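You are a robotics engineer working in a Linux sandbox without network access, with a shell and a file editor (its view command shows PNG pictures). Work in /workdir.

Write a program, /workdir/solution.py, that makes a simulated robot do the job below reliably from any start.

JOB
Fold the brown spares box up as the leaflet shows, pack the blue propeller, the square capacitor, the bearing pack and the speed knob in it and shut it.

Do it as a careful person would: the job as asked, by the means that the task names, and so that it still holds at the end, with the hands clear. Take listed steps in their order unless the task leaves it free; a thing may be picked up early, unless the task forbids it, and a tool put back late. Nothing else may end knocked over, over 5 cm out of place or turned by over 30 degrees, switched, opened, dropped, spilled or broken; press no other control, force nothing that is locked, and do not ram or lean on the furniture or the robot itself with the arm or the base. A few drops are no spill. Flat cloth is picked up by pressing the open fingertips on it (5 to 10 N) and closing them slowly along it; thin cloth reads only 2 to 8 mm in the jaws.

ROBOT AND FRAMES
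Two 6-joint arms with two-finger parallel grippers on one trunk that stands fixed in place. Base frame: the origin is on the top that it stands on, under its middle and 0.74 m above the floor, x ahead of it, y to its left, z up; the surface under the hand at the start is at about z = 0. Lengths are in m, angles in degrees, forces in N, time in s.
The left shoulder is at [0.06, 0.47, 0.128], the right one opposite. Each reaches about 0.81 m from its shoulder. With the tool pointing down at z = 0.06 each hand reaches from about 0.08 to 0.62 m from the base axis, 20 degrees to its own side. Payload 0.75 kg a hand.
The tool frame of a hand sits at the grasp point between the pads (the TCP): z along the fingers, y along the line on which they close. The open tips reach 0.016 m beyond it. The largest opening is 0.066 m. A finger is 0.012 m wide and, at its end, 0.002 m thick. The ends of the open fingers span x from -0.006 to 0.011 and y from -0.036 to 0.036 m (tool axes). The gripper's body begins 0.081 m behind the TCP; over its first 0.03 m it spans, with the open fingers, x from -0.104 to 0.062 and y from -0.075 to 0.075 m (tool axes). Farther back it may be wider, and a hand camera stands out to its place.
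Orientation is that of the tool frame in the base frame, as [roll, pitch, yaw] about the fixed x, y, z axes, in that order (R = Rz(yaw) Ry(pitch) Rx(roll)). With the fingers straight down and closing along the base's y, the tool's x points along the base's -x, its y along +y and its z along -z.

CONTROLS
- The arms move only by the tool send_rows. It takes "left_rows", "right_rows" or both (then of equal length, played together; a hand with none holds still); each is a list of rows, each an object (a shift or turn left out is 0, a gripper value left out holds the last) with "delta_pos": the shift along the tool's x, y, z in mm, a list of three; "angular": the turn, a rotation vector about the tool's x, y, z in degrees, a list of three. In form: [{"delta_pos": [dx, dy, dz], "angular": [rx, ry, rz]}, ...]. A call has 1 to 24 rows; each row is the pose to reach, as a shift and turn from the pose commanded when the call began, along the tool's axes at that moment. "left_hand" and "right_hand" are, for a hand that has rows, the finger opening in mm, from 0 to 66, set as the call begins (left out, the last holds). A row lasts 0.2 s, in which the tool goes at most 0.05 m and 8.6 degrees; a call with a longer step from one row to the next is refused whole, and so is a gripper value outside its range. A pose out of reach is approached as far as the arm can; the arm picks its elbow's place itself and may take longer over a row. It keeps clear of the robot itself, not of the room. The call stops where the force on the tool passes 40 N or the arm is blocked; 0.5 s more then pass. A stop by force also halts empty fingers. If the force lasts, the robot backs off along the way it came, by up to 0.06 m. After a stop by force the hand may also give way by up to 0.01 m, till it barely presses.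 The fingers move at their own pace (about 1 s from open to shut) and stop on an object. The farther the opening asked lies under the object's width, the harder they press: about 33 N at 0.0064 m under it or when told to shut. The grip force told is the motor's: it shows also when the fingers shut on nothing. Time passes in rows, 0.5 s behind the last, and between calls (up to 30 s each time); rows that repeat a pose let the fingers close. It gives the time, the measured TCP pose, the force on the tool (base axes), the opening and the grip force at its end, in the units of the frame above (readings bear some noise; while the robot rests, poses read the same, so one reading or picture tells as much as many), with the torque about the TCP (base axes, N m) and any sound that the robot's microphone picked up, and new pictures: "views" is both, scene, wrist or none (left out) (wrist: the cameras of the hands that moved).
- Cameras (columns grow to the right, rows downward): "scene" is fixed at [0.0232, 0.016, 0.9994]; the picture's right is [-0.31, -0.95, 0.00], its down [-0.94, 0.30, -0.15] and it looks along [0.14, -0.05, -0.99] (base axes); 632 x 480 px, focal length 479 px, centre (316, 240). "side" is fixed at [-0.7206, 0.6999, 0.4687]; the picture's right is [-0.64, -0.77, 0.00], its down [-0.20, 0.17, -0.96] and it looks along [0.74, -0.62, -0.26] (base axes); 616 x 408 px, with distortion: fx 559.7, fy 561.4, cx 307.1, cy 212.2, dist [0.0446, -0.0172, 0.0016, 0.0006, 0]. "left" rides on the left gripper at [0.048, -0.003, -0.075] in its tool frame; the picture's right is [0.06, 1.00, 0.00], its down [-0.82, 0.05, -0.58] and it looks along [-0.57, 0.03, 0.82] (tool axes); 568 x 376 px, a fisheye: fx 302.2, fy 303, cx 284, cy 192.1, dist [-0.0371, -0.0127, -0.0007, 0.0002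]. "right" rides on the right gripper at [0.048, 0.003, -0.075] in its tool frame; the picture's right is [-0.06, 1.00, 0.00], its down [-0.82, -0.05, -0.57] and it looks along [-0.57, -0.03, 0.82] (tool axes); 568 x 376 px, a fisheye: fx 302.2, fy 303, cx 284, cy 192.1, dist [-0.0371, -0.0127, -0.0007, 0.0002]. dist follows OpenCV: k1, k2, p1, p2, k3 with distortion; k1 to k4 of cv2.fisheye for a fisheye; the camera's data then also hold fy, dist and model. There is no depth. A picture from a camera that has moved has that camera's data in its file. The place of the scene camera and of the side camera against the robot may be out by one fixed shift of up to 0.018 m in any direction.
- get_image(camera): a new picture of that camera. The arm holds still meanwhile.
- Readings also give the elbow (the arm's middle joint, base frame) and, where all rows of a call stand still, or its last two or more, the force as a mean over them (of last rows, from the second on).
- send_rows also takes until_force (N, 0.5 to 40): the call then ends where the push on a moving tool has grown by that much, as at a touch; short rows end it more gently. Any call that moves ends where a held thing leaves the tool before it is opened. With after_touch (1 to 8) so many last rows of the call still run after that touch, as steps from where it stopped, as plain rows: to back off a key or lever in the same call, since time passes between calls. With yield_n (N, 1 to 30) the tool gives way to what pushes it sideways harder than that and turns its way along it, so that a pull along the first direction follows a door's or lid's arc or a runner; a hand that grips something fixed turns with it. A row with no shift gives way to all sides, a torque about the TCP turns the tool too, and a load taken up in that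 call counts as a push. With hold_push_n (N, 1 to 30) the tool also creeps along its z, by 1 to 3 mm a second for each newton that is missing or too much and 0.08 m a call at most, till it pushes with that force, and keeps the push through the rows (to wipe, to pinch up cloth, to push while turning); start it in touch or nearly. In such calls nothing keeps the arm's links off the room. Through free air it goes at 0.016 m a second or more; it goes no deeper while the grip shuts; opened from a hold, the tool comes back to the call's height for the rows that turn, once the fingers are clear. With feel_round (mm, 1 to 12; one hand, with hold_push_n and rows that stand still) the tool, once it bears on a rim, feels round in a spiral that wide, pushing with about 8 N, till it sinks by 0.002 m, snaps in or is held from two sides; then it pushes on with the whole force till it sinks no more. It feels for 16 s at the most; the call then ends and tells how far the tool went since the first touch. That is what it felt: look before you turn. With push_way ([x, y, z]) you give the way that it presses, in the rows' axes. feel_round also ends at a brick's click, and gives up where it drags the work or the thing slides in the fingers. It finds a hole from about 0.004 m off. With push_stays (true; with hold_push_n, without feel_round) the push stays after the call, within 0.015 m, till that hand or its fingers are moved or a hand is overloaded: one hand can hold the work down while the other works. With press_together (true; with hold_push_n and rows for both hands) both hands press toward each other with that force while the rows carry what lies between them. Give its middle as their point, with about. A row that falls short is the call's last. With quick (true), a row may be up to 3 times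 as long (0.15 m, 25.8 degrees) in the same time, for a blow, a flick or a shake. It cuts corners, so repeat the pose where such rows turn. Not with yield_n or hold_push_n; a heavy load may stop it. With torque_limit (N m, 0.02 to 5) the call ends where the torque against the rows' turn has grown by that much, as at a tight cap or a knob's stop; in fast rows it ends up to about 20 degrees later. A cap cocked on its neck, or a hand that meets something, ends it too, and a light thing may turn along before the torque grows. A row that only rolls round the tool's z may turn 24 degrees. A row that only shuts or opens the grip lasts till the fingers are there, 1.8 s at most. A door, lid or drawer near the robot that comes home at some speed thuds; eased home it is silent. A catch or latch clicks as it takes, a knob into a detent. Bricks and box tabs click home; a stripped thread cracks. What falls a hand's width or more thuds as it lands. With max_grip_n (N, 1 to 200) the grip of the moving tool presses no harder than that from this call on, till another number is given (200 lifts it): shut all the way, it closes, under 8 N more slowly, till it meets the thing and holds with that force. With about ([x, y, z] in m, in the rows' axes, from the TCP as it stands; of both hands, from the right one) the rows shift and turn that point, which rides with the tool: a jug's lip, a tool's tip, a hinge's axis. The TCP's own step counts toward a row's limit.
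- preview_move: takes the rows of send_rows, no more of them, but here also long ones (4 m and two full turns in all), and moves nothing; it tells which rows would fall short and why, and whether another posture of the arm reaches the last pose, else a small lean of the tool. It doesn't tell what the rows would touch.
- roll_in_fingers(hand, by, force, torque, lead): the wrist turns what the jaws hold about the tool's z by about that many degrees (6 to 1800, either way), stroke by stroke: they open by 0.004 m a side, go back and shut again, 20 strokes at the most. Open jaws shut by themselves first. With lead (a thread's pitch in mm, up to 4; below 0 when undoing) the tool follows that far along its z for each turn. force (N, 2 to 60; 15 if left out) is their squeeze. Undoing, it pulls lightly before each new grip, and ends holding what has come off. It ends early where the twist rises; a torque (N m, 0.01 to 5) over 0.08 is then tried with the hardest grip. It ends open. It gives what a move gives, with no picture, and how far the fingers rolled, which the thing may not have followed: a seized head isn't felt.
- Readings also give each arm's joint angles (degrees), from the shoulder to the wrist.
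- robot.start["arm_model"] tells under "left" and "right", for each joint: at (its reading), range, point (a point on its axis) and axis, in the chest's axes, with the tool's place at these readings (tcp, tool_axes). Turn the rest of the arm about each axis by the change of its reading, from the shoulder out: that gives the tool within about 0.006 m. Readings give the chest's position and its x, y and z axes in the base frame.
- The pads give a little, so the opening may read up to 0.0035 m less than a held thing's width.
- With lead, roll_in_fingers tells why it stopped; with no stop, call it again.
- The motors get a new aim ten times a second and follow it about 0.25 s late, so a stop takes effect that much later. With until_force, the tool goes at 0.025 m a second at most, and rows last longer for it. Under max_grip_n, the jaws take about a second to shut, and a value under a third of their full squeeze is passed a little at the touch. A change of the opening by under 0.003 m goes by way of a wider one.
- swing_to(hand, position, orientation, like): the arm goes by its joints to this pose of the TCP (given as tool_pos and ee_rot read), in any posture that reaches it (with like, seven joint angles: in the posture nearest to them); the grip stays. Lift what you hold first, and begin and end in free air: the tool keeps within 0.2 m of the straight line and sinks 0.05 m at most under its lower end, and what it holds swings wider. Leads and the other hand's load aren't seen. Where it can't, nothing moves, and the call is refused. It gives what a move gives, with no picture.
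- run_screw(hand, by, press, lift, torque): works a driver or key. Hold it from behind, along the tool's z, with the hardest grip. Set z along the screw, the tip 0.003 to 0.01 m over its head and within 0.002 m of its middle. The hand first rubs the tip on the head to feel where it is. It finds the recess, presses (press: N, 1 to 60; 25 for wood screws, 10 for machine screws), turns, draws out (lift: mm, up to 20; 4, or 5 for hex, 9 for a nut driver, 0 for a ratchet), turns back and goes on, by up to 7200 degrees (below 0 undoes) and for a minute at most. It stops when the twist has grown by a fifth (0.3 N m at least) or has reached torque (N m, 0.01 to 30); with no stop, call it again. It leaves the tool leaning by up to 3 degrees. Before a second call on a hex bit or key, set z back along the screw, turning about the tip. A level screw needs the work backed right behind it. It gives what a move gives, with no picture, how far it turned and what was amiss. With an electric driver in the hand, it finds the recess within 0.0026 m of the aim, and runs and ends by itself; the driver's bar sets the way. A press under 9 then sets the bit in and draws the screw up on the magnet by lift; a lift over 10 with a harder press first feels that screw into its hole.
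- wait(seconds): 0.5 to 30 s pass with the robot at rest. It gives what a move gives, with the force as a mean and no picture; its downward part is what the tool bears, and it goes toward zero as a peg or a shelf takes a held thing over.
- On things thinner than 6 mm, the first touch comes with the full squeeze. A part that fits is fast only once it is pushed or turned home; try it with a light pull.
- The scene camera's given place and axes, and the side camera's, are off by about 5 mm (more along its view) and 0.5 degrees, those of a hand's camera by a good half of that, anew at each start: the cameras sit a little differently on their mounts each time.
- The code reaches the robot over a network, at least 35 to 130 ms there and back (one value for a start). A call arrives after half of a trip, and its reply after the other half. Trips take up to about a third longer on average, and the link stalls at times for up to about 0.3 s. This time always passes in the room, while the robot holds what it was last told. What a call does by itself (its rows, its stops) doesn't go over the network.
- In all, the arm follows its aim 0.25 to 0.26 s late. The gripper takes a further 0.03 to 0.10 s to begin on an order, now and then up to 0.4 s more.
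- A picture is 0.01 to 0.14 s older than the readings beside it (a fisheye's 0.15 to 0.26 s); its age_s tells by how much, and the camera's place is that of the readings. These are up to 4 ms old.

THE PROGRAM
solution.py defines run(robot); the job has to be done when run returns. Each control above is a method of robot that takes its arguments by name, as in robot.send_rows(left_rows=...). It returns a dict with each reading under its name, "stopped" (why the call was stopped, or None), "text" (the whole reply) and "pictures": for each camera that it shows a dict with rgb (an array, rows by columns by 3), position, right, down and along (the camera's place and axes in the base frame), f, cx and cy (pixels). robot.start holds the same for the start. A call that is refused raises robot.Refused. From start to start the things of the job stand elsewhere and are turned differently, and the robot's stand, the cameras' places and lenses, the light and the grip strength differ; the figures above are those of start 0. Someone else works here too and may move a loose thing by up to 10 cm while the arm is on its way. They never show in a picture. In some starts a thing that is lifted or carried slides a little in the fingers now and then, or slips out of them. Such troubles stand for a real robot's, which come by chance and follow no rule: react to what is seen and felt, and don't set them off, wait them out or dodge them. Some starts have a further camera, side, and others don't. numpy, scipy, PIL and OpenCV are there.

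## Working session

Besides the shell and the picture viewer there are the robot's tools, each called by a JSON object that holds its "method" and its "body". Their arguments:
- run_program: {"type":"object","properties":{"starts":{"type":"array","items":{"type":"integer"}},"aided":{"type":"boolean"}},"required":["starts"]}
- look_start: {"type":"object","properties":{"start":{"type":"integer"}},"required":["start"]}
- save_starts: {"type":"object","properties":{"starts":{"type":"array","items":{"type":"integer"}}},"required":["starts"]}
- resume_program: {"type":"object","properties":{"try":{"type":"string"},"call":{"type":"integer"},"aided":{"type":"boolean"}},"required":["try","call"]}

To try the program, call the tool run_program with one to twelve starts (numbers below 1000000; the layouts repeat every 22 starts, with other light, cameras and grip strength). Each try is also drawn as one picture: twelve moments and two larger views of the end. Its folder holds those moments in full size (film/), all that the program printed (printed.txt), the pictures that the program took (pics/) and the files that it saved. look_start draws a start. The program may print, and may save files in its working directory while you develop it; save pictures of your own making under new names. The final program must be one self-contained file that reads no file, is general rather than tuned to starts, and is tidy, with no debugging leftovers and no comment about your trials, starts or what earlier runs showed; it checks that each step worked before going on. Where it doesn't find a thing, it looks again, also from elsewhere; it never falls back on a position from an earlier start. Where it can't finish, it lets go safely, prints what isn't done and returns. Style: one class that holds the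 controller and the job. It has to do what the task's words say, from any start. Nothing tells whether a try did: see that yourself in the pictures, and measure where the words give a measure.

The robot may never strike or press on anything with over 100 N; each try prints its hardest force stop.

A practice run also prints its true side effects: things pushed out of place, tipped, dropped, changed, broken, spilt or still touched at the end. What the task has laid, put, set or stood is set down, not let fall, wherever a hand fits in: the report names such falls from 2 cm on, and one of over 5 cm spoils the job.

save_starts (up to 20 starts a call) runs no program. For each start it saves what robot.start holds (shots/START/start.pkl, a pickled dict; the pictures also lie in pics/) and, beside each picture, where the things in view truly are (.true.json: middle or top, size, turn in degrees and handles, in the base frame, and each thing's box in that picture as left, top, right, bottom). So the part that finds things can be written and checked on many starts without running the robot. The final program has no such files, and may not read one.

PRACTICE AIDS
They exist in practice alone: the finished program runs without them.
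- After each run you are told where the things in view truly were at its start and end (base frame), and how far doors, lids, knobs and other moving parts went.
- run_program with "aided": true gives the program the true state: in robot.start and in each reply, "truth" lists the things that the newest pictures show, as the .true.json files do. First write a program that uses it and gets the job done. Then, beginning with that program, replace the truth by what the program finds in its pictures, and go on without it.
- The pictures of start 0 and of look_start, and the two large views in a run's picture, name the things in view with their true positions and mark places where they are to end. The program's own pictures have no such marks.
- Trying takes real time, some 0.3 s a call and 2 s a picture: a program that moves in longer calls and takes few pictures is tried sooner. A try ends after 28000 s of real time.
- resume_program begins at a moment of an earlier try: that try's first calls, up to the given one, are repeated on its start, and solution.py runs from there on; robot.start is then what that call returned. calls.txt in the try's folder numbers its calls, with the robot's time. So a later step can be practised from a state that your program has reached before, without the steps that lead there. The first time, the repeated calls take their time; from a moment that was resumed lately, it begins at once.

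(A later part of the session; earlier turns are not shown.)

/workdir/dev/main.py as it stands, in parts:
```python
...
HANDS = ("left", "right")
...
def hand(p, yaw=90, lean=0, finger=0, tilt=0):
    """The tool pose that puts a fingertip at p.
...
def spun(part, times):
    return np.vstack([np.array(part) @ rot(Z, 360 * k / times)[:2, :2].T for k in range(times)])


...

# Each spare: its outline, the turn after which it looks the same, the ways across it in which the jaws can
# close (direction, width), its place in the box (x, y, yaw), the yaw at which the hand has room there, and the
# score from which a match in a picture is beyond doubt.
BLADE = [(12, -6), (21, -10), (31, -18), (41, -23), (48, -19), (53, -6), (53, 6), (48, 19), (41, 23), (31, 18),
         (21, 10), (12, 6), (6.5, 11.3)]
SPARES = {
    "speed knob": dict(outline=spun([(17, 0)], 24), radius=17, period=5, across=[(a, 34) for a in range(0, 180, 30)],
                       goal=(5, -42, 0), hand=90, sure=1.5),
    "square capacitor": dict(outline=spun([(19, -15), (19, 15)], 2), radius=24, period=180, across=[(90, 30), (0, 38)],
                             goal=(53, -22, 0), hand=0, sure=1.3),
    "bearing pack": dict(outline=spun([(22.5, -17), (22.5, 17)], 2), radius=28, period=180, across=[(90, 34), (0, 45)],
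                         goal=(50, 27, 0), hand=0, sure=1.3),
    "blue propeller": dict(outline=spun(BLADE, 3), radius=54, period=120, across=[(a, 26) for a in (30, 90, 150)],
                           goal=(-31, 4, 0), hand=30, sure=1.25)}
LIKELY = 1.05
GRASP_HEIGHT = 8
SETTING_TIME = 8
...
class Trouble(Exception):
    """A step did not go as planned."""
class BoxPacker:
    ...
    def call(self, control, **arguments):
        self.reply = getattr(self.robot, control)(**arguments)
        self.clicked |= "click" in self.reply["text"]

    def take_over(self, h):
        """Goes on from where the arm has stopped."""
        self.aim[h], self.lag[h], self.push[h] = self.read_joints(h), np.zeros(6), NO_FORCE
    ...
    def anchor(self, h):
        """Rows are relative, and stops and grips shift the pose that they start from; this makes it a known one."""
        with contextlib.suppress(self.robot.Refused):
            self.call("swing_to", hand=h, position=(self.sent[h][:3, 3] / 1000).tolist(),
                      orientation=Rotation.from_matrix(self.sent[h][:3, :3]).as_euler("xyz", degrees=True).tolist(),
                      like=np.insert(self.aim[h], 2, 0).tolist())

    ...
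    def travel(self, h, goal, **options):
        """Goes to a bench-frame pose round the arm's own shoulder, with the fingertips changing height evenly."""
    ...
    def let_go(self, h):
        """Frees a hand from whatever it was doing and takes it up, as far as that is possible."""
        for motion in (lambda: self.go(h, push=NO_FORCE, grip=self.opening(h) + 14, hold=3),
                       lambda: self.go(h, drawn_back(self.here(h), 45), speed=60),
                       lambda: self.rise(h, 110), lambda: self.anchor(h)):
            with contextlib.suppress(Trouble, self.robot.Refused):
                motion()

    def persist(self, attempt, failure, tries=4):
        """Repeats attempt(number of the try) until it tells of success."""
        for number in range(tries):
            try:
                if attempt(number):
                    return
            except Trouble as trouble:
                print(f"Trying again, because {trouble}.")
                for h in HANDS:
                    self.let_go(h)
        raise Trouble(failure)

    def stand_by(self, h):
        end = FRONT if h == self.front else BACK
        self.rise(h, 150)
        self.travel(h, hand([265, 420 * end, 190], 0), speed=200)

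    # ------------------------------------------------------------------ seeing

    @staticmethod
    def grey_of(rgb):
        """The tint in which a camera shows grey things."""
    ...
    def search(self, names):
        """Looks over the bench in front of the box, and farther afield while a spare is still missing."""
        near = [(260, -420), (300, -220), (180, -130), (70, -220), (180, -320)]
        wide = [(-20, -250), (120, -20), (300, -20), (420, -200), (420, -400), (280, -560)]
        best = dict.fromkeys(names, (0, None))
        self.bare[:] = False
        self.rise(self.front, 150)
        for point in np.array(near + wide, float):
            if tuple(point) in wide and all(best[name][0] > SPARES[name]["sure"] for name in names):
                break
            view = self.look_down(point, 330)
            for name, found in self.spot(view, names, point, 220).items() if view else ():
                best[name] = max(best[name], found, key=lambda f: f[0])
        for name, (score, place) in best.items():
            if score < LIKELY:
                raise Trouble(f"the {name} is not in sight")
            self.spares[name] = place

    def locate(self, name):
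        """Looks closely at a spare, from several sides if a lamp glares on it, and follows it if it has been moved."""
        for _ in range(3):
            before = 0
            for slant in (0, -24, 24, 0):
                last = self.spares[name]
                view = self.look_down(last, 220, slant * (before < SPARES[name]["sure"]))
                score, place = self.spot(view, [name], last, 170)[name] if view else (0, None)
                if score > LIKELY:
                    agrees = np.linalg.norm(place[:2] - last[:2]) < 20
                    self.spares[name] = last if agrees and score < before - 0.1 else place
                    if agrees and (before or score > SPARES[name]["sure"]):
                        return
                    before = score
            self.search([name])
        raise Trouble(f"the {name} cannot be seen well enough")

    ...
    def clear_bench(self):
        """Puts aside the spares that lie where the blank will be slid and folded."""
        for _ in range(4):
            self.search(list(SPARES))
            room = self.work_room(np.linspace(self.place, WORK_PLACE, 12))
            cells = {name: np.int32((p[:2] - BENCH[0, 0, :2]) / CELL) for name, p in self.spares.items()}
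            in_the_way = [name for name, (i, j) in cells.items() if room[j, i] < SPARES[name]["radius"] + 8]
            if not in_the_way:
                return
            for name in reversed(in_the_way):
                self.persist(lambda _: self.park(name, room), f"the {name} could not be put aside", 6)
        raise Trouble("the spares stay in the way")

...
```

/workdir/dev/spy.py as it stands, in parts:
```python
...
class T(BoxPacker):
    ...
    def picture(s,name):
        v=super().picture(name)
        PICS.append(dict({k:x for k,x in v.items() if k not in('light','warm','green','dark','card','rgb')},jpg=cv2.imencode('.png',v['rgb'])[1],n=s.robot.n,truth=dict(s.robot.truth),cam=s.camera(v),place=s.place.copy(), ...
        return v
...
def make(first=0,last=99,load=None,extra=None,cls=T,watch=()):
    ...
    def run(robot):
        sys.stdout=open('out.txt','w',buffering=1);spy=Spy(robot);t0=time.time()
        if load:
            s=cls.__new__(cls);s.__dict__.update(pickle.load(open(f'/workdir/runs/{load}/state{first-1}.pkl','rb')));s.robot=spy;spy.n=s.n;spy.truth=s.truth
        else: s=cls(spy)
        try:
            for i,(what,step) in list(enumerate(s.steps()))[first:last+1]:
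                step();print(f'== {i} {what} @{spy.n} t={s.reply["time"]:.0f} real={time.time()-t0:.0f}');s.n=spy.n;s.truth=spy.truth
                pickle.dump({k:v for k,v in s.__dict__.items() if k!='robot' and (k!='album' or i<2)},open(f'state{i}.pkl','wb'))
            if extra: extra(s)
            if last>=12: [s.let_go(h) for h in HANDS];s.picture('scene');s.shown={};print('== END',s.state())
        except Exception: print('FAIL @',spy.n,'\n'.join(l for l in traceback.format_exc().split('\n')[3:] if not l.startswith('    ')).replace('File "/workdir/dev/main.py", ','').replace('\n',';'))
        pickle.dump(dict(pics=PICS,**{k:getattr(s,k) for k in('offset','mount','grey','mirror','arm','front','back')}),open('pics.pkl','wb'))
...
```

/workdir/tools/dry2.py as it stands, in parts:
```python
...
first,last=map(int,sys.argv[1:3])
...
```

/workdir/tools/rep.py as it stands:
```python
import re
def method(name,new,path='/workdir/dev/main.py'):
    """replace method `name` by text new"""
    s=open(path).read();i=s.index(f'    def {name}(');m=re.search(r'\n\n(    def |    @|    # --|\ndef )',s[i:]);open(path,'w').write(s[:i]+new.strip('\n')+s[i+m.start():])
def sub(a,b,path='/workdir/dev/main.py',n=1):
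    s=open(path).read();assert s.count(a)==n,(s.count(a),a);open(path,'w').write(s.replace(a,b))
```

```bash
cd /workdir && sed -n 880,1311p dev/main.py
```

```text
        lean = 22 if h == self.front else -32
        self.hover(h, hand([x, y, 70], 0, lean), 0)
        self.go(h, hand([x, y, 5], 0, lean), speed=60)
        self.go(h, push=-force * Z)

    def feel_bench(self, h, m):
        """The height that is read with the fingertips on the bench at m."""
        self.go(h, pose(8 * Z) @ m, speed=60)
        self.go(h, pose(-3 * Z) @ m, speed=20, hold=2)
        return self.tip(h)[2]

    def expect_card(self, h, what, layers=1):
        if not -2.3 < self.opening(h) - 3 * layers < 3:
            raise Trouble(f"{what} is not between the fingers")

    def release(self, h, opening=30, distance=45):
        if self.push[h].any():
            self.go(h, push=NO_FORCE)
        self.go(h, grip=opening, hold=2)
        self.go(h, drawn_back(self.here(h), distance), speed=100)

    def clasp(self, x):
        """Holds the box by its finished front wall."""
        h, m = self.front, hand([x, -75.8, 34], 0, tilt=x / 4)
        self.hover(h, pose(40 * Z) @ m, 36)
        self.go(h, m, speed=60)
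        self.go(h, grip=6, hold=3)
        self.expect_card(h, "the front wall", 3)
        self.go(h, push=-10 * Z)

    # ------------------------------------------------------------------ the walls

    def pinch_side(self, d, number):
        """Gets a flat side off the bench by its front ear, pinched from edge to edge with one tip in the slit."""
        h = self.front

        def ear(x, y, z):
            return hand([d * x, y, z], 90 + 5 * d)

        self.hover(h, ear(114, -144, 70), 44)
        self.go(h, ear(114, -144, 30))
        self.survey(h)
        y, z = -133 + (0, -1.5, 1.5)[number % 3], self.feel_bench(h, ear(114, -144, 0))
        self.go(h, [ear(114, -144, z + 1.8), ear(109, -142, z + 1.8), ear(109, -137, z + 1.5), ear(109.5, y, z + 1)],
                speed=15, push=-d * X)
        self.go(h, ear(109.5, y, z), push=-2 * Z)
        self.go(h, grip=0, hold=4)
        if self.opening(h) < 25:
            raise Trouble("the ear is not between the fingers")
        crease, m = ([d * 86.5, 0, 1.5], -d * Y), ear(109.5, y, z + 0.3)
        self.go(h, arc(*crease, 0, 55, m) + arc(*crease, 55, 28, m), push=NO_FORCE, carrying=True)
        self.release(h, 42, 40)

    def fold_side(self, d, number):
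        h, side = self.front, ("side", d)

        def behind(angle, radius=38):
            return hand(at(hinge([d * 86.5, 0, 1.5], -d * Y, angle), [d * (86.5 + radius), -45, 0]), 90, 25, -24 * d)

        self.inspect(h, (side, self.angle(side), 0, 96))
        self.press(self.back, 15 * d, 55, 20)
        if self.angle(side) < 14:
            self.pinch_side(d, number)
        self.hover(h, pose([0, -40, 55]) @ behind(8, 52), 52)
        self.go(h, [pose(55 * Z) @ behind(8, 52), behind(8, 52)], speed=70)
        self.go(h, [behind(10, 44), behind(30, 40), behind(50), behind(70)], speed=50, push=rot(-d * Y, 70) @ Z * 2)
        self.go(h, [behind(a) for a in (90, 110, 125, 135, 146)], speed=50, push=rot(-d * Y, 135) @ Z * 4, hold=2)
        self.pause(SETTING_TIME)
        self.go(h, [behind(120), behind(100), behind(80, 40), behind(60, 46)], speed=50, push=NO_FORCE)
        self.inspect(h, (side, 83, 0, 96))
        return self.angle(side) > 72

    def fold_ear(self, h, d, e):
        def ear(angle, radius=43):
            return hinge([d * 87.5, e * 75.7, 0], d * e * Z, angle) @ hand([d * 87, e * (75.7 + radius), 33], -90 * d * e)

        self.hover(h, pose(40 * Z) @ ear(28, 30), 66)
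        self.go(h, ear(28, 30), speed=60)
        self.go(h, ear(28), speed=20, grip=0, hold=4)
        self.expect_card(h, "the ear")
        self.go(h, [ear(a) for a in np.linspace(28, 159, 22)])
        self.pause(SETTING_TIME)
        self.go(h, [ear(a) for a in np.linspace(159, 96, 11)])
        self.expect_card(h, "the ear")
        self.release(h, 20)
        self.inspect(h, (("ear", d, e), 92, 0, 40))
        return self.angle(("ear", d, e)) > 60

    def fold_sides(self):
        for d in (FAR, NEAR):
            self.persist(lambda number: self.fold_side(d, number), "a side does not stand up", 8)

    def fold_front_ears(self):
        def fold(_):
            self.inspect(self.front)
            self.press(self.back, 0, 68, 20)
            return self.fold_ear(self.front, d, FRONT)

        for d in (FAR, NEAR):
            self.persist(fold, "a front ear does not stay in")

    def under_front(self, angle, x=40):
        return hand(at(self.panel("front", front=angle), [x, -168, 0]), 0, 40)

    def scoop_front(self, number):
        """The back hand tips the box up by a side, so that the front hand gets under the flat front wall."""
        wall = hand([88, 0, 34], -90, -25)
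        lift = arc([-88, 0, 0], -Y, 0, 13 + number, wall)
        self.hover(self.front, hand([68, -215, 70], 0, 45), 0)
        self.hover(self.back, pose(40 * Z) @ wall, 40)
        self.go(self.back, wall, speed=60)
        self.go(self.back, grip=0, hold=4)
        self.expect_card(self.back, "the side")
        self.go(self.back, lift, speed=40)
        self.go(self.front, [hand([68, -215, 7], 0, 45), hand([68, -166, 7], 0, 45)], speed=60)
        self.go(self.back, [*lift[::-1], wall], speed=40)
        self.go(self.back, push=-16 * Z)
        self.go(self.front, [self.under_front(a, 68) for a in (15, 30, 45, 60)], speed=50)
        self.pause(5)
        self.go(self.front, [self.under_front(30, 68), hand([68, -205, 40], 0, 40)], speed=80)
        self.release(self.back)
        self.inspect(self.front, ("front", 25, 0, 60))

    def raise_front(self, number):
        h = self.front
        self.inspect(h, ("front", self.angle("front"), 0, 80))
        if self.angle("front") < 14:
            self.scoop_front(number)
        self.press(self.back, 0, 55, 20)
        self.hover(h, hand([40, -200, 100], 0, 40), 0)
        self.go(h, [hand([40, -195, 8], 0, 40), *map(self.under_front, (6, 20, 40, 60, 75, 90))], speed=70)
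        self.pause(6)
        self.go(h, [self.under_front(70), self.under_front(40), hand([40, -190, 50], 0, 40)], speed=80)
        self.inspect(h, ("front", 45, 0, 80))
        return self.angle("front") > 37

    def crease_rim(self, number):
        """Bends the rim beforehand, in slightly open jaws, so that rolling it will not force the front wall in."""
        def forked(front, roll, opening=10):
            return hand(at(self.panel("front", front=front), [0, -121, 3]), 0, 90 - front - roll, opening / 2)

        h = self.front
        if number:
            self.inspect(h, ("front", 45, 0, 80), ("rim", 0, 0, 70))
            self.press(self.back, 0, 55, 20)
        start = self.angle("front"), self.angle("rim")
        self.hover(h, drawn_back(forked(*start, 0), 80), 36)
        self.go(h, forked(*start, 0), speed=60)
        self.go(h, forked(*start), grip=10, hold=3)
        self.go(h, [forked(*angles) for angles in np.linspace(start, [22, 97], 10)])
        self.pause(SETTING_TIME)
        self.go(h, forked(26, 54))
        self.release(h, 30, 70)
        self.inspect(h, ("front", 28, 0, 80), ("rim", 48, 0, 70))
        return self.angle("rim") > 25

    def roll_inner_wall(self):
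        """One finger backs the front wall, while the other rolls the inner wall over the ears and draws it in."""
        h = self.front
        self.hover(h, hand([0, -205, 85], 0, 30, -24), 48)
        self.go(h, [hand([0, y, z], 0, lean, -24) for y, z, lean in
                    ((-205, 26, 30), (-180, 22, 32), (-160, 30, 38), (-106, 27, 48), (-83, 42, 48))], speed=55)
        for y, z, lean, roll in ((-83, 42, 35, 65), (-83, 38, 18, 90), (-86, 33, 5, 112)):
            self.go(h, hand([0, y, z], 0, lean, -24), spin=25, push=rot(X, -roll) @ Y * 5)
        for roll in (122, 133, 144, 154):
            spot = at(self.panel("inner", front=90, rim=95, inner=roll - 95), [0, -170, 0])
            width = spot[1] + 82
            self.go(h, grip=width, hold=1)
            self.go(h, hand(spot, 0, -3, width / 2), speed=40, push=-6 * np.sin(np.radians(roll)) * Z)
        self.go(h, hand([0, -69, 14], 0, -3), speed=30)
        self.go(h, hand([0, -75, 11], 0, -2), speed=30, grip=0, hold=4, push=NO_FORCE)
        self.pause(4)
        self.expect_card(h, "the rolled front wall", 3)

    def seat_rim(self):
        """Presses the rolled wall's tabs home and tells whether its rim is then at the right height."""
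        self.hover(self.front, hand([0, -73, 70], 90), 20)
        self.go(self.front, hand([0, -73, 53], 90), speed=40)
        self.go(self.front, push=-25 * Z, hold=8)
        return 48 < self.tip(self.front)[2] < 54

    def lock_front_wall(self, number):
        """Rolls the wall, strokes it downward until its tabs click, and presses them home."""
        h, self.clicked = self.front, False
        if number:
            self.inspect(h, ("front", 50, 10, 90), ("rim", 50, 0, 90))
            self.press(self.back, 0, 55, 20)
        if self.angle("front") < 80:
            self.roll_inner_wall()
            for width in itertools.takewhile(lambda _: not self.clicked, (7.5, 6.5, 5.5)):
                self.go(h, grip=12, hold=3)
                self.go(h, hand([0, -75.8, 30], 0), speed=30)
                self.go(h, grip=width, hold=3)
                self.go(h, hand([0, -75.8, 22], 0), speed=10, push=-16 * Z)
                self.go(h, hand([0, -75.8, 28], 0), push=NO_FORCE)
            self.go(h, grip=30, hold=3)
        seated = self.seat_rim()
        for name in ("rim", "inner", ("side", FAR), ("side", NEAR)):
            self.fold[name][0] = 89.5
        self.inspect(h, ("front", 90, 40, 90))
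        return seated and self.angle("front") > 80

    def finish_front_wall(self):
        self.persist(self.crease_rim, "the inner wall does not bend")
        self.persist(self.lock_front_wall, "the inner wall does not lock")

    def fold_back_ears(self):
        def fold(_):
            self.inspect(self.front)
            self.clasp(-55 * d)
            folded = self.fold_ear(self.back, d, BACK)
            self.release(self.front)
            return folded

        self.hover(self.back, hand([0, 200, 100], 0), 66)
        for d in (FAR, NEAR):
            self.persist(fold, "a back ear does not stay in")

    # ------------------------------------------------------------------ the lid

    def inspect_lid(self, *creases):
        self.inspect(self.back, ("back", self.angle("back"), 0, 70), ("lid", self.angle("lid"), 0, 70), *creases)
        return self.angle("back"), self.angle("lid")

    def shift_box(self, place):
        """Takes hold of the front wall and slides the box to a place."""
        self.inspect(self.front)
        self.clasp(0)
        self.go(self.front, push=NO_FORCE)
        m, self.place = self.here(self.front), place.copy()
        self.go(self.front, m, speed=40, spin=10)
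        self.go(self.front, push=-10 * Z)
        self.survey(self.front)

    def raise_back(self, number):
        """The front hand tips the box forward; the back hand takes the flap and pulls the back wall up, taut."""
        def tipped(angle):
            return hinge([0, -80.7, 0], X, angle)

        def flap(tip, back, lag=0):
            return tipped(tip) @ self.panel("lid", back=back, lid=0) @ hand([0, 296, 1.5], 0, -90 - lag)

        def floor(tip, z):
            return tipped(tip) @ hand([0, 25, z], 0, 25 - tip)

        f, h = self.front, self.back
        slope = np.clip(np.dot(self.inspect_lid(), [1, 0.8]), 0, 34)
        tip = 34 - slope
        self.shift_box(LID_PLACES[NEAR])
        self.travel(h, self.box @ hand([0, 300, 200], 0, -10))
        self.go(h, drawn_back(flap(tip, slope - 2), 45))
        self.go(f, [tipped(a) @ self.here(f) for a in np.linspace(0, tip, 7)], spin=20)
        self.go(h, flap(tip, slope - 2), speed=60)
        self.go(h, grip=0, hold=5)
        self.expect_card(h, "the flap")
        self.release(f)
        self.go(f, floor(tip, 60), grip=0)
        self.go(f, floor(tip, 5), speed=60)
        stages = np.linspace([tip, slope], [0, 44], 7)
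        self.move({f: [self.box @ floor(t, 3) for t, _ in stages], h: [self.box @ flap(*stage) for stage in stages]},
                  speed=25, push={f: -4 * Z, h: self.box[:3, :3] @ [0, 3, 3]})
        self.go(f, push=-18 * Z)
        for back in (62, 81, 100):
            self.go(h, [flap(0, back - 9, 8), flap(0, back, 10)], push=rot(X, back + 15) @ Y * 6)
        self.pause(SETTING_TIME)
        self.go(h, [flap(0, back) for back in (90, 80, 70, 60, 53)], push=NO_FORCE)
        self.release(h, 50, 50)
        self.rise(f)
        self.fold["back"][0], self.fold["lid"][0] = 44, 8
        return self.inspect_lid()[0] > 30

    def steady(self, place):
        """Has the front hand hold the box down at a place where the back hand has room for its work."""
        if not self.push[self.front].any():
            self.inspect(self.front)
        if (abs(self.place - place) > [8, 12, 2.5]).any():
            self.shift_box(place)
            self.release(self.front)
        if not self.push[self.front].any():
            self.press(self.front, 0, 25, 18)

    def turn_wing(self, d, number):
        """Grips a wing's outer corner from beyond the lid and rolls it in."""
        h, wing, corner = self.back, ("wing", d), np.array([d * 112, 247, 1.5])
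        self.steady(LID_PLACES[d])
        self.inspect_lid((wing, self.angle(wing), 0, 100))
        lid, crease = self.panel("lid"), ([d * 81.7, 0, 1.5], -d * Y)
        m = hinge(corner, Z, -22 * d) @ hand(corner, 90 - 90 * d, -90)
        first = self.panel(wing) @ m
        self.go(h, [ABOVE_LID, pose(70 * lid[:3, 2]) @ drawn_back(first, 60), drawn_back(first, 50)], grip=50)
        self.go(h, first, speed=70)
        self.go(h, grip=0, hold=5)
        self.expect_card(h, "the wing")
        self.go(h, lid @ arc(*crease, self.angle(wing), 159 + number, m))
        self.pause(SETTING_TIME)
        self.go(h, lid @ arc(*crease, 159 + number, 94, m))
        self.release(h, 30, 70)
        self.go(h, ABOVE_LID)
        self.inspect_lid((wing, 92, 0, 100))
        return self.angle(wing) > 86

    def fold_wings(self):
        for d in (FAR, NEAR):
            self.persist(lambda number: self.turn_wing(d, number), "a wing does not stay in")

    def fold_flap(self, number):
        """Turns the flap in.  It is left short of square, so that it will spring against the front wall."""
        self.steady(LID_PLACES[NEAR])
        h, back, m = self.back, self.inspect_lid(("flap", self.angle("flap"), 0, 90))[0], hand([0, 299, 1.5], 0, -90)

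        def behind(back, flap, lean, opening):
            return hand(at(self.panel("flap", back=back, flap=flap), [0, 302, 0]), 0, lean, opening / 2)

        self.go(h, [ABOVE_LID, self.panel("flap") @ drawn_back(m, 60)], grip=60)
        self.go(h, self.panel("flap") @ m, speed=70)
        self.go(h, grip=0, hold=5)
        self.expect_card(h, "the flap")
        self.go(h, [self.panel("flap", back=b, flap=f) @ m for b, f in np.linspace([back, self.angle("flap")], [22, 88], 12)])
        self.go(h, behind(24, 100, 10, 14), grip=14)
        self.go(h, behind(28, 110, -5, 50), grip=50, hold=2)
        self.go(h, [behind(30, f, -5, 50) for f in (120, 130, 138 + 4 * number)], speed=40)
        self.pause(SETTING_TIME)
        self.go(h, [behind(32, f, -5, 50) for f in (110, 80, 60)], speed=40)
        self.release(h, 50, 50)
        self.stand_by(h)
        self.inspect(self.front, ("back", 30, 0, 70), ("flap", 76, 0, 100))
        return self.angle("flap") > 62

    def pack(self, name):
        h, spare = self.front, SPARES[name]
        self.inspect(h)
        self.locate(name)
        grasp = self.best_grasp(name, upright=True)
        if grasp is None:
            self.park(name, self.work_room([self.place]))
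            return False
        held, (x, y, yaw) = self.pick(name, grasp), spare["goal"]
        m = min((pose(3 * Z) @ lying(x, y, yaw + turn) @ held for turn in range(0, 360, spare["period"])),
                key=lambda m: abs(turn_of(inv(m) @ hand(Z, spare["hand"]))[2]))
        outside = -97 - spare["radius"] - y
        way = [pose([-0.3 * x, back, up]) @ m for back, up in ((outside, 33), (outside, 59), (-0.3 * y, 59))]
        self.carry(name, self.box @ [*way, m])
        self.rise(h, 110)
        self.locate(name)
        outline = at(inv(self.box) @ lying(*self.spares[name]), np.insert(spare["outline"], 2, 0, 1))
        return (abs(outline) < [82, 70, 1]).all()

    def pack_spares(self):
        for name in SPARES:
            self.persist(lambda _: self.pack(name), f"the {name} is not in the box", 8)

    def astride(self, lid, gap=3):
        """Open jaws with one fingertip on the lid and the other behind the upright back wall."""
        p = at(self.panel("lid", back=90, lid=lid), [0, 184 - lid / 15, 0])
        return hand(p, 0, -np.degrees(np.arccos((80.6 + gap - p[1]) / 66)), -33)

    def shut_lid(self, number):
        """The back hand swings the lid over while the front hand first holds the rim and then tucks the flap in."""
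        def behind(back, lid, radius, lean, opening=0):
            return hand(at(self.panel("lid", back=back, lid=lid), [0, 127.1 + radius, 0]), 0, lean, -opening / 2)

        def before(*points):
            return [hand([0, y, z], 0, 52, 5) for y, z in points]

        f, h, back = self.front, self.back, min(self.angle("back"), 30)
        if number and self.is_shut():
            return True
        self.hover(h, ABOVE_LID, 0)
        self.inspect(f)
        if not number:
            self.seat_rim()
        self.hover(f, *before((-110, 80)), 10)
        self.go(f, before((-86, 55), (-75, 55), (-75, 51)), speed=30)
        self.go(f, push=-16 * Z)
        self.go(h, [behind(back, -10, 175, -24), behind(back, -10, 135, -40)])
        self.go(h, [behind(60, 10, 125, -40), behind(85, 12, 115, -35), behind(88, 28, 80, -37)], speed=70)
        self.go(h, behind(90, 40, 45, -38, 66), speed=50, grip=66)
        self.go(h, [self.astride(44, 10), self.astride(53), self.astride(62)], speed=35)
        self.go(f, push=NO_FORCE)
        self.go(f, before((-85, 55), (-100, 65), (-98, 87)), speed=50)
        self.go(h, self.astride(70), speed=20, push=-2 * Z)
        self.go(f, before((-63, 86)), speed=30, push=3 * Y)
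        self.move({f: self.box @ before((-68, 60)), h: self.box @ self.astride(83, 1)}, speed=20)
        self.go(f, before((-75, 62), (-100, 80)), push=NO_FORCE)
        self.go(h, self.astride(90, 1), speed=20, push=-4 * Z)
        if self.tip(h)[2] > at(self.here(h), TIP)[2] + 3 + 2 * number:
            raise Trouble("the lid does not go down")
        self.pause(15)
        self.hover(h, ABOVE_LID, 66)
        self.pause(8)
        return self.is_shut()

    def is_shut(self):
        """Looks at the lid from the front and then, more closely, along its top."""
        self.fold["flap"][0] = 86
        self.inspect(self.front, ("back", 88, 40, 90), ("lid", 92, 30, 90))
        if self.angle("back") + self.angle("lid") > 160:
            self.hover(self.back, hand([0, 140, 60], -90, -25), 66)
            self.survey(self.back, ("lid", 92, 70, 90))
        return self.angle("back") + self.angle("lid") > 177

    # ------------------------------------------------------------------ the job

    def steps(self):
        return [("find the flat box", self.get_bearings),
                ("make room for it", self.clear_bench),
                ("slide it between the arms", self.position_blank),
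                ("fold the sides up", self.fold_sides),
                ("fold the front ears in", self.fold_front_ears),
                ("fold the front wall up", lambda: self.persist(self.raise_front, "the front wall does not come up")),
                ("roll the inner wall in", self.finish_front_wall),
                ("fold the back ears in", self.fold_back_ears),
                ("fold the back wall up", lambda: self.persist(self.raise_back, "the back wall does not come up")),
                ("fold the wings in", self.fold_wings),
                ("fold the flap in", lambda: self.persist(self.fold_flap, "the flap does not stay in")),
                ("pack the spares", self.pack_spares),
                ("shut the lid", lambda: self.persist(self.shut_lid, "the lid does not stay shut"))]

    def run(self):
        steps = self.steps()
        for i, (_, step) in enumerate(steps):
            try:
                step()
            except (Trouble, self.robot.Refused) as trouble:
                print(f"Stopped, because {trouble}. Not done: {'; '.join(what for what, _ in steps[i:])}.")
                break
        for h in HANDS:
            self.let_go(h)


def run(robot):
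    BoxPacker(robot).run()
```

```bash
cd /workdir && cat > /tmp/e1.py <<'EOF'
from rep import *
import re
s=open('/workdir/dev/main.py').read()
a=s.index('# Each spare: its outline'); b=s.index('GRASP_HEIGHT = 8')
s=s[:a]+'''# Each spare: its outline, the turn after which it looks the same, the ways across it in which the jaws can
# close (direction, width), its place in the box (x, y, yaw), the yaw at which the hand has room there, and the
# scores from which a match in a picture is likely and beyond doubt.
BLADE = [(12, -6), (21, -10), (31, -18), (41, -23), (48, -19), (53, -6), (53, 6), (48, 19), (41, 23), (31, 18),
         (21, 10), (12, 6), (6.5, 11.3)]
SPARES = {
    "blue propeller": dict(outline=spun(BLADE, 3), radius=54, period=120, across=[(a, 26) for a in (30, 90, 150)],
                           goal=(-31, 4, 0), hand=30, likely=0.85, sure=1.25),
    "square capacitor": dict(outline=spun([(19, -15), (19, 15)], 2), radius=24, period=180, across=[(90, 30), (0, 38)],
                             goal=(53, -22, 0), hand=0, likely=1.05, sure=1.3),
    "bearing pack": dict(outline=spun([(22.5, -17), (22.5, 17)], 2), radius=28, period=180, across=[(90, 34), (0, 45)],
                         goal=(50, 27, 0), hand=0, likely=0.85, sure=1.3),
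    "speed knob": dict(outline=spun([(17, 0)], 24), radius=17, period=5, across=[(a, 34) for a in range(0, 180, 30)],
                       goal=(1, -43, 0), hand=90, likely=1.05, sure=1.5)}
'''+s[b:]
open('/workdir/dev/main.py','w').write(s)
sub('if score < LIKELY:','if score < SPARES[name]["likely"]:')
sub('if score > LIKELY:','if score > SPARES[name]["likely"]:')
sub('''        self.reply = getattr(self.robot, control)(**arguments)
''','''        try:
            self.reply = getattr(self.robot, control)(**arguments)
        except self.robot.Refused as refusal:
            raise Trouble(f"a move was refused ({refusal})") from refusal
''')
sub('with contextlib.suppress(self.robot.Refused):','with contextlib.suppress(Trouble):')
sub('with contextlib.suppress(Trouble, self.robot.Refused):','with contextlib.suppress(Trouble):')
sub('except (Trouble, self.robot.Refused) as trouble:','except Trouble as trouble:')
sub('''        self.travel(h, hand([265, 420 * end, 190], 0), speed=200)
''','''        self.travel(h, hand([265, 420 * end, 190], 0), speed=200)

    def stand_back(self):
        for h in HANDS:
            self.stand_by(h)
''')
sub('''        for h in HANDS:
            self.stand_by(h)
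        for _ in range(3):
            view = self.picture("scene")''','''        self.stand_back()
        for _ in range(3):
            view = self.picture("scene")''')
sub('''"the lid does not stay shut"))]''','''"the lid does not stay shut")),
                ("take the hands away", self.stand_back)]''')
EOF
tools/py /tmp/e1.py && diff dev/main.py dev/main_v3.py; grep -n "LIKELY" dev/*.py tools/*.py | grep -v main_v | head; cat dev/spy.py | head -120; cat tools/dry2.py | head -80
```

```text
164c164
< # scores from which a match in a picture is likely and beyond doubt.
---
> # score from which a match in a picture is beyond doubt.
168,169c168,169
<     "blue propeller": dict(outline=spun(BLADE, 3), radius=54, period=120, across=[(a, 26) for a in (30, 90, 150)],
<                            goal=(-31, 4, 0), hand=30, likely=0.85, sure=1.25),
---
>     "speed knob": dict(outline=spun([(17, 0)], 24), radius=17, period=5, across=[(a, 34) for a in range(0, 180, 30)],
>                        goal=(5, -42, 0), hand=90, sure=1.5),
171c171
<                              goal=(53, -22, 0), hand=0, likely=1.05, sure=1.3),
---
>                              goal=(53, -22, 0), hand=0, sure=1.3),
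173,175c173,176
<                          goal=(50, 27, 0), hand=0, likely=0.85, sure=1.3),
<     "speed knob": dict(outline=spun([(17, 0)], 24), radius=17, period=5, across=[(a, 34) for a in range(0, 180, 30)],
<                        goal=(1, -43, 0), hand=90, likely=1.05, sure=1.5)}
---
>                          goal=(50, 27, 0), hand=0, sure=1.3),
>     "blue propeller": dict(outline=spun(BLADE, 3), radius=54, period=120, across=[(a, 26) for a in (30, 90, 150)],
>                            goal=(-31, 4, 0), hand=30, sure=1.25)}
> LIKELY = 1.05
300,303c301
<         try:
<             self.reply = getattr(self.robot, control)(**arguments)
<         except self.robot.Refused as refusal:
<             raise Trouble(f"a move was refused ({refusal})") from refusal
---
>         self.reply = getattr(self.robot, control)(**arguments)
313c311
<         with contextlib.suppress(Trouble):
---
>         with contextlib.suppress(self.robot.Refused):
412c410
<             with contextlib.suppress(Trouble):
---
>             with contextlib.suppress(Trouble, self.robot.Refused):
432,435d429
<     def stand_back(self):
<         for h in HANDS:
<             self.stand_by(h)
< 
626c620,621
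<         self.stand_back()
---
>         for h in HANDS:
>             self.stand_by(h)
716c711
<             if score < SPARES[name]["likely"]:
---
>             if score < LIKELY:
728c723
<                 if score > SPARES[name]["likely"]:
---
>                 if score > LIKELY:
1301,1302c1296
<                 ("shut the lid", lambda: self.persist(self.shut_lid, "the lid does not stay shut")),
<                 ("take the hands away", self.stand_back)]
---
>                 ("shut the lid", lambda: self.persist(self.shut_lid, "the lid does not stay shut"))]
1309c1303
<             except Trouble as trouble:
---
>             except (Trouble, self.robot.Refused) as trouble:
import sys,pickle,traceback,time,os
sys.path.insert(0,'/workdir/dev')
from main import *
import dbg
np.set_printoptions(precision=1,suppress=True,linewidth=200)
class Spy(dbg.Dbg):
    def __init__(s,robot): s.r=robot;s.start=robot.start;s.Refused=robot.Refused;s.n=0;s.truth={};s.note(robot.start)
    def __getattr__(s,k):
        def f(**a):
            s.n+=1;r=getattr(s.r,k)(**a);s.note(r)
            if k!='get_image':
                ex=[l[:150] for l in r['text'].split('\n') if not l.startswith(('left_','right_','time','chest','left joints','right joints','stops so far'))]
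                if ex: print('   TEXT',s.n,[e[:90] for e in ex],where()[-50:],*([r['left_ft_force'],r['right_ft_force']] if r['stopped'] else []))
            return r
        return f
def where(): return '/'.join(f'{f.name}:{f.lineno}' for f in traceback.extract_stack() if f.filename.endswith('main.py') and f.name not in('go','move','play','call','run','<lambda>','persist'))
Trouble.__init__=lambda s,m:Exception.__init__(s,m[:60]+' ['+'/'.join(where().split('/')[-3:])+']')
class T(BoxPacker):
    def tplace(s):
        B=s.mirror@s.robot.tbox();y=B[:3,1];return np.array([B[0,3],B[1,3],np.degrees(np.arctan2(-y[0],y[1]))])
    def tang(s):
        t=s.robot.truth;o={}
        for k,v in t.items():
            if 'now' in v and s.robot.n-v['n']<2:
                if k[0] in 'LR' and k!='LID': k='fn'[int((k[0]=='R')!=(s.mirror[1,1]>0))]+k[1:]
                o[k]=v['now']
        return o
    def state(s):
        if 'box' not in s.robot.truth: return ''
        A=s.tang();old=s.__dict__.setdefault('shown',{});ch={k:v for k,v in A.items() if abs(v-old.get(k,0))>2.5};old.update(ch)
        return f"err {s.place-s.tplace()} "+(f"tilt{s.robot.truth['box']['tilt']} " if s.robot.truth['box']['tilt'] else '')+' '.join(f'{k}={v:.0f}' for k,v in ch.items())
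    def log(s,tag,h=None):
        h=h or s.front;s.picture(h);s.picture('scene')
        print(s.robot.n,tag,'tip',s.tip(h),'d',s.tip(h)-at(s.here(h),TIP),'w %.1f'%s.opening(h),'F%.0f'%np.linalg.norm(s.reply[h+'_ft_force']),s.state())
    def expect_card(s,h,what,*a):
        print(s.robot.n,'card?',what,'w %.1f'%s.opening(h));super().expect_card(h,what,*a)
    def anchor(s,h):
        a=s.tool(h)[:3,3];t=s.reply['time'];super().anchor(h);d=s.tool(h)[:3,3]-a
        if np.linalg.norm(d)>3 or s.reply['time']-t>2.5 or s.reply['time']==t: print(s.robot.n,'anchor',h,d,'%.1fs'%(s.reply['time']-t),where()[-60:])
    def feel_bench(s,*a):
        z=super().feel_bench(*a);print(s.robot.n,'bench z %.1f'%z);return z
    def pause(s,t):
        super().pause(t);s.log('paused',s.last)
    def move(s,paths,*a,**k):
        s.last=h=[*paths,*(k.get('grip') or {}),*(k.get('push') or {})][0];super().move(paths,*a,**k)
        if any(w in where().split('/')[-1] for w in WATCH): s.log(where().split('/')[-1],h)
    def picture(s,name):
        v=super().picture(name)
        PICS.append(dict({k:x for k,x in v.items() if k not in('light','warm','green','dark','card','rgb')},jpg=cv2.imencode('.png',v['rgb'])[1],n=s.robot.n,truth=dict(s.robot.truth),cam=s.camera(v),place=s.place.copy(),fold={k:a.copy() for k,a in s.fold.items()},where=where()))
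        return v
    def fit(s,*a): s.shares=super().fit(*a);return s.shares
    def calibrate(s,*a):
        try: super().calibrate(*a)
        finally: print(s.robot.n,'calib',s.place,s.state(),(s.shares*100).astype(int),'\n   ',*[s.offset[h] for h in HANDS],*[s.mount[h][:3] for h in HANDS])
    def survey(s,h,*c,**k):
        try: return super().survey(h,*c,**k)
        finally: print(s.robot.n,'survey',(s.shares*100).astype(int),*[f'{"".join(map(str,x[0]))}~{s.angle(x[0]):.0f}' for x in c],s.state())
    def terr(s,name):
        t=s.robot.truth.get(name)
        if not t or name not in s.spares: return s.spares.get(name)
        p=at(s.mirror,np.array(t['centre'])*1000);e=s.spares[name]-[p[0],p[1],t['yaw']*s.mirror[1,1]];P=SPARES[name]['period'];e[2]=(e[2]+P/2)%P-P/2;return e
    def spot(s,*a):
        f=super().spot(*a)
        for k,v in f.items(): s.__dict__.setdefault('sc',{}).setdefault(k,[]).append(int(100*v[0]))
        return f
    def search(s,names):
        s.sc={}
        try: super().search(names)
        finally: print(s.robot.n,'search',*[f'{n.split()[1][:4]} {max(s.sc.get(n,[0]))}/{len(s.sc.get(n,[]))} {s.terr(n)}' for n in names])
    def locate(s,name):
        s.sc={}
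        try: super().locate(name)
        finally: print(s.robot.n,'locate',name,s.spares[name],s.sc.get(name),'err',s.terr(name))
PICS=[];WATCH=[]
def make(first=0,last=99,load=None,extra=None,cls=T,watch=()):
    WATCH.extend(watch)
    def run(robot):
        sys.stdout=open('out.txt','w',buffering=1);spy=Spy(robot);t0=time.time()
        if load:
            s=cls.__new__(cls);s.__dict__.update(pickle.load(open(f'/workdir/runs/{load}/state{first-1}.pkl','rb')));s.robot=spy;spy.n=s.n;spy.truth=s.truth
        else: s=cls(spy)
        try:
            for i,(what,step) in list(enumerate(s.steps()))[first:last+1]:
                step();print(f'== {i} {what} @{spy.n} t={s.reply["time"]:.0f} real={time.time()-t0:.0f}');s.n=spy.n;s.truth=spy.truth
                pickle.dump({k:v for k,v in s.__dict__.items() if k!='robot' and (k!='album' or i<2)},open(f'state{i}.pkl','wb'))
            if extra: extra(s)
            if last>=12: [s.let_go(h) for h in HANDS];s.picture('scene');s.shown={};print('== END',s.state())
        except Exception: print('FAIL @',spy.n,'\n'.join(l for l in traceback.format_exc().split('\n')[3:] if not l.startswith('    ')).replace('File "/workdir/dev/main.py", ','').replace('\n',';'))
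        pickle.dump(dict(pics=PICS,**{k:getattr(s,k) for k in('offset','mount','grey','mirror','arm','front','back')}),open('pics.pkl','wb'))
    return run
def once(name):
    def f(s): print('result',getattr(s,name)(0))
    return f
def linger(s):
    for _ in range(4): s.call('wait',seconds=30)
# kinematic dry run of dev/main.py on layouts: python3 tools/dry2.py first last layouts...
import sys,os,pickle,traceback;sys.path[:0]=['/workdir/tools','/workdir/dev']
from lay import things
from clear import cloud,POST
from scipy.spatial import cKDTree
from main import *
import main,spy
main.STIFFNESS*=1e4
class Fake:
    class Refused(Exception): pass
    def __init__(s,n):
        s.start=pickle.load(open(f'/workdir/shots/{n}/start.pkl','rb'));s.k=BoxPacker(s);s.r=dict(s.start);s.P=dict(s.k.sent);s.q=dict(s.k.aim);s.T=things(n);s.w=dict(left=66,right=66);s.seen={}
        l=s.T.get('leaflet') or dict(centre=[-.15,.1,0],yaw=90);s.L=inv(lying(l['centre'][0]*1000,l['centre'][1]*1000,l['yaw']))
    def put(s,h,M):
        s.P[h]=M;s.q[h]=s.k.solve(h,M,s.q[h]);s.r=dict(s.r)
        s.r.update({h+'_tool_pos':M[:3,3]/1000,h+'_ee_rot':Rotation.from_matrix(M[:3,:3]).as_euler('xyz',degrees=True),h+'_joint angles':np.insert(s.q[h],2,0)})
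    def swing_to(s,hand,position,orientation,like): s.put(hand,pose(np.array(position)*1000,Rotation.from_euler('xyz',orientation,degrees=True).as_matrix()));return s.r
    def send_rows(s,**k):
        P=dict(s.P);hs=[h for h in HANDS if h+'_rows' in k];n=len(k[hs[0]+'_rows']);G=[]
        for h in hs:
            if h+'_hand' in k: s.w[h]=k[h+'_hand'];s.r[h+'_width']=s.w[h]/1000 if s.w[h]>6 else W()
        for i in list(range(n))[::-3][::-1]:
            for h in hs: r=k[h+'_rows'][i];s.put(h,P[h]@twist(np.r_[r['delta_pos'],r['angular']]))
            (a,la,za),(b,lb,zb)=[cloud(s.k,h,s.q[h],s.w[h]) for h in HANDS];d=lambda p,r:cKDTree(p).query(r)[0].min()
            def leaf(p):
                p=at(s.L,p);return np.max([abs(p[:,0])-210,p[:,1]-96,((p[:,2])*151-(p[:,1]+96.5)*265)/305,p[:,2]-265],0).min()
            ab=np.vstack([a,b]);low=ab[ab[:,2]<135]
            G.append([min(d(a,b),d(a,lb)-35,d(b,la)-35,d(la,lb)-70),min(d(ab,POST),d(la,POST)-35,d(lb,POST)-35,*(np.hypot(low[:,0],low[:,1])-8))-15,min(za,zb),min(leaf(ab),leaf(np.vstack([la,lb]))-35),
               min(min((s.q[h]-s.k.arm[h]['range'][:,0]).min(),(s.k.arm[h]['range'][:,1]-s.q[h]).min(),abs(s.q[h][4])-8) for h in hs)])
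        G=np.min(G,0)
        if (G<[12,15,5,30,4]).any(): w=spy.where();s.seen[w]=np.minimum(s.seen.get(w,G),G)
        s.r['time']+=.2*n+.6;s.r['text']='click';return s.r
    def wait(s,seconds): s.r['time']+=seconds;return s.r
def W():
    w=spy.where()
    return .037 if 'pinch' in w or 'pick' in w else .0085 if 'clasp' in w.split('/')[-1] or 'roll' in w or 'lock' in w else .002
class Dry(BoxPacker):
    slid=0;npic=0
    def true(s,k):
        t=s.robot.T.get(k) or dict(centre=[.3,-.3*s.mirror[1,1]],yaw=0);M=s.mirror@lying(t['centre'][0]*1000,t['centre'][1]*1000,t['yaw']);return np.array([M[0,3],M[1,3],np.degrees(np.arctan2(-M[0,1],M[1,1]))])
    def posture(s,h,g,n):
        q=super().posture(h,g,n)
        if q is None and 'handy' not in spy.where(): print('   no posture',s.solve(h,g,n),at(inv(s.box)@g,TIP))
        return q
    def persist(s,a,f,t=4):
        for i in range(t):
            if a(i): return
    def picture(s,n): s.npic+=1;return dict(place=s.place)
    def find_blank(s):
        for h in HANDS: s.stand_by(h)
        s.slid|='slide' in spy.where();s.place=WORK_PLACE+DELTA if s.slid else s.true('brown spares box');return dict(place=s.place)
    def fit(s,v,*a): print('views',len(v),end=' ');return np.ones(len(v))
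    def survey(s,h,*c,**k):
        for x in c: s.fold[x[0]][0]=x[1]
        if s.angle('back')==44: s.fold['back'][0]=float(os.environ.get('B',44))
    def spot(s,v,names,*a):
        s.bare[5:-5,5:-5]=1;return {n:(2,s.spares.get(n,s.true(n)).copy()) for n in names}
DELTA=np.array(eval(os.environ.get('D','0,0,0')))
first,last=map(int,sys.argv[1:3])
for n in map(int,sys.argv[3:]) if sys.argv[3:] else range(22):
    f=Fake(n);s=Dry(f);print('\n#',n,end=' ')
    try:
        if first:
            if abs(s.true('brown spares box')[2])>90: s.build_arms(-1)
            s.slid=1;s.find_blank();s.spares={k:np.array([300,-300-60*i,20.]) for i,k in enumerate(SPARES)}
        for what,step in s.steps()[first:last+1]: step()
    except Exception: print('FAIL',';'.join(l for l in traceback.format_exc().split('\n')[3:] if not l.startswith('    ')).replace('File "/workdir/dev/main.py", ',''))
    print('t',round(f.r['time']),'pics',s.npic,end='')
    for w,G in f.seen.items(): print('\n   ',' '.join(f'{k}={g:.0f}' for k,g,l in zip('arms post table/shoulder leaflet joint'.split(),G,[12,15,5,30,4]) if g<l),w[-70:],end='')
print()
```

```bash
cd /workdir && cat > /tmp/e2.py <<'EOF'
from rep import *
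sub('for name in reversed(in_the_way):','for name in sorted(in_the_way, key=lambda name: -SPARES[name]["radius"]):')
sub('"""Puts aside the spares that lie where the blank will be slid and folded."""','"""Puts aside the spares that lie where the blank will be slid and folded, the largest first."""')
EOF
tools/py /tmp/e2.py && timeout 500 python3 tools/dry2.py 11 13 2 7 2>&1 | tail -20; python3 -m pyflakes dev/main.py 2>&1 | head; cp dev/main.py solution.py
```

```text
# 2 t 214 pics 12
    table/shoulder=-50 shut_lid:1259
    table/shoulder=-22 shut_lid:1260
# 7 t 214 pics 12
    table/shoulder=-50 shut_lid:1259
    table/shoulder=-22 shut_lid:1260
python3.13: No module named pyflakes
```

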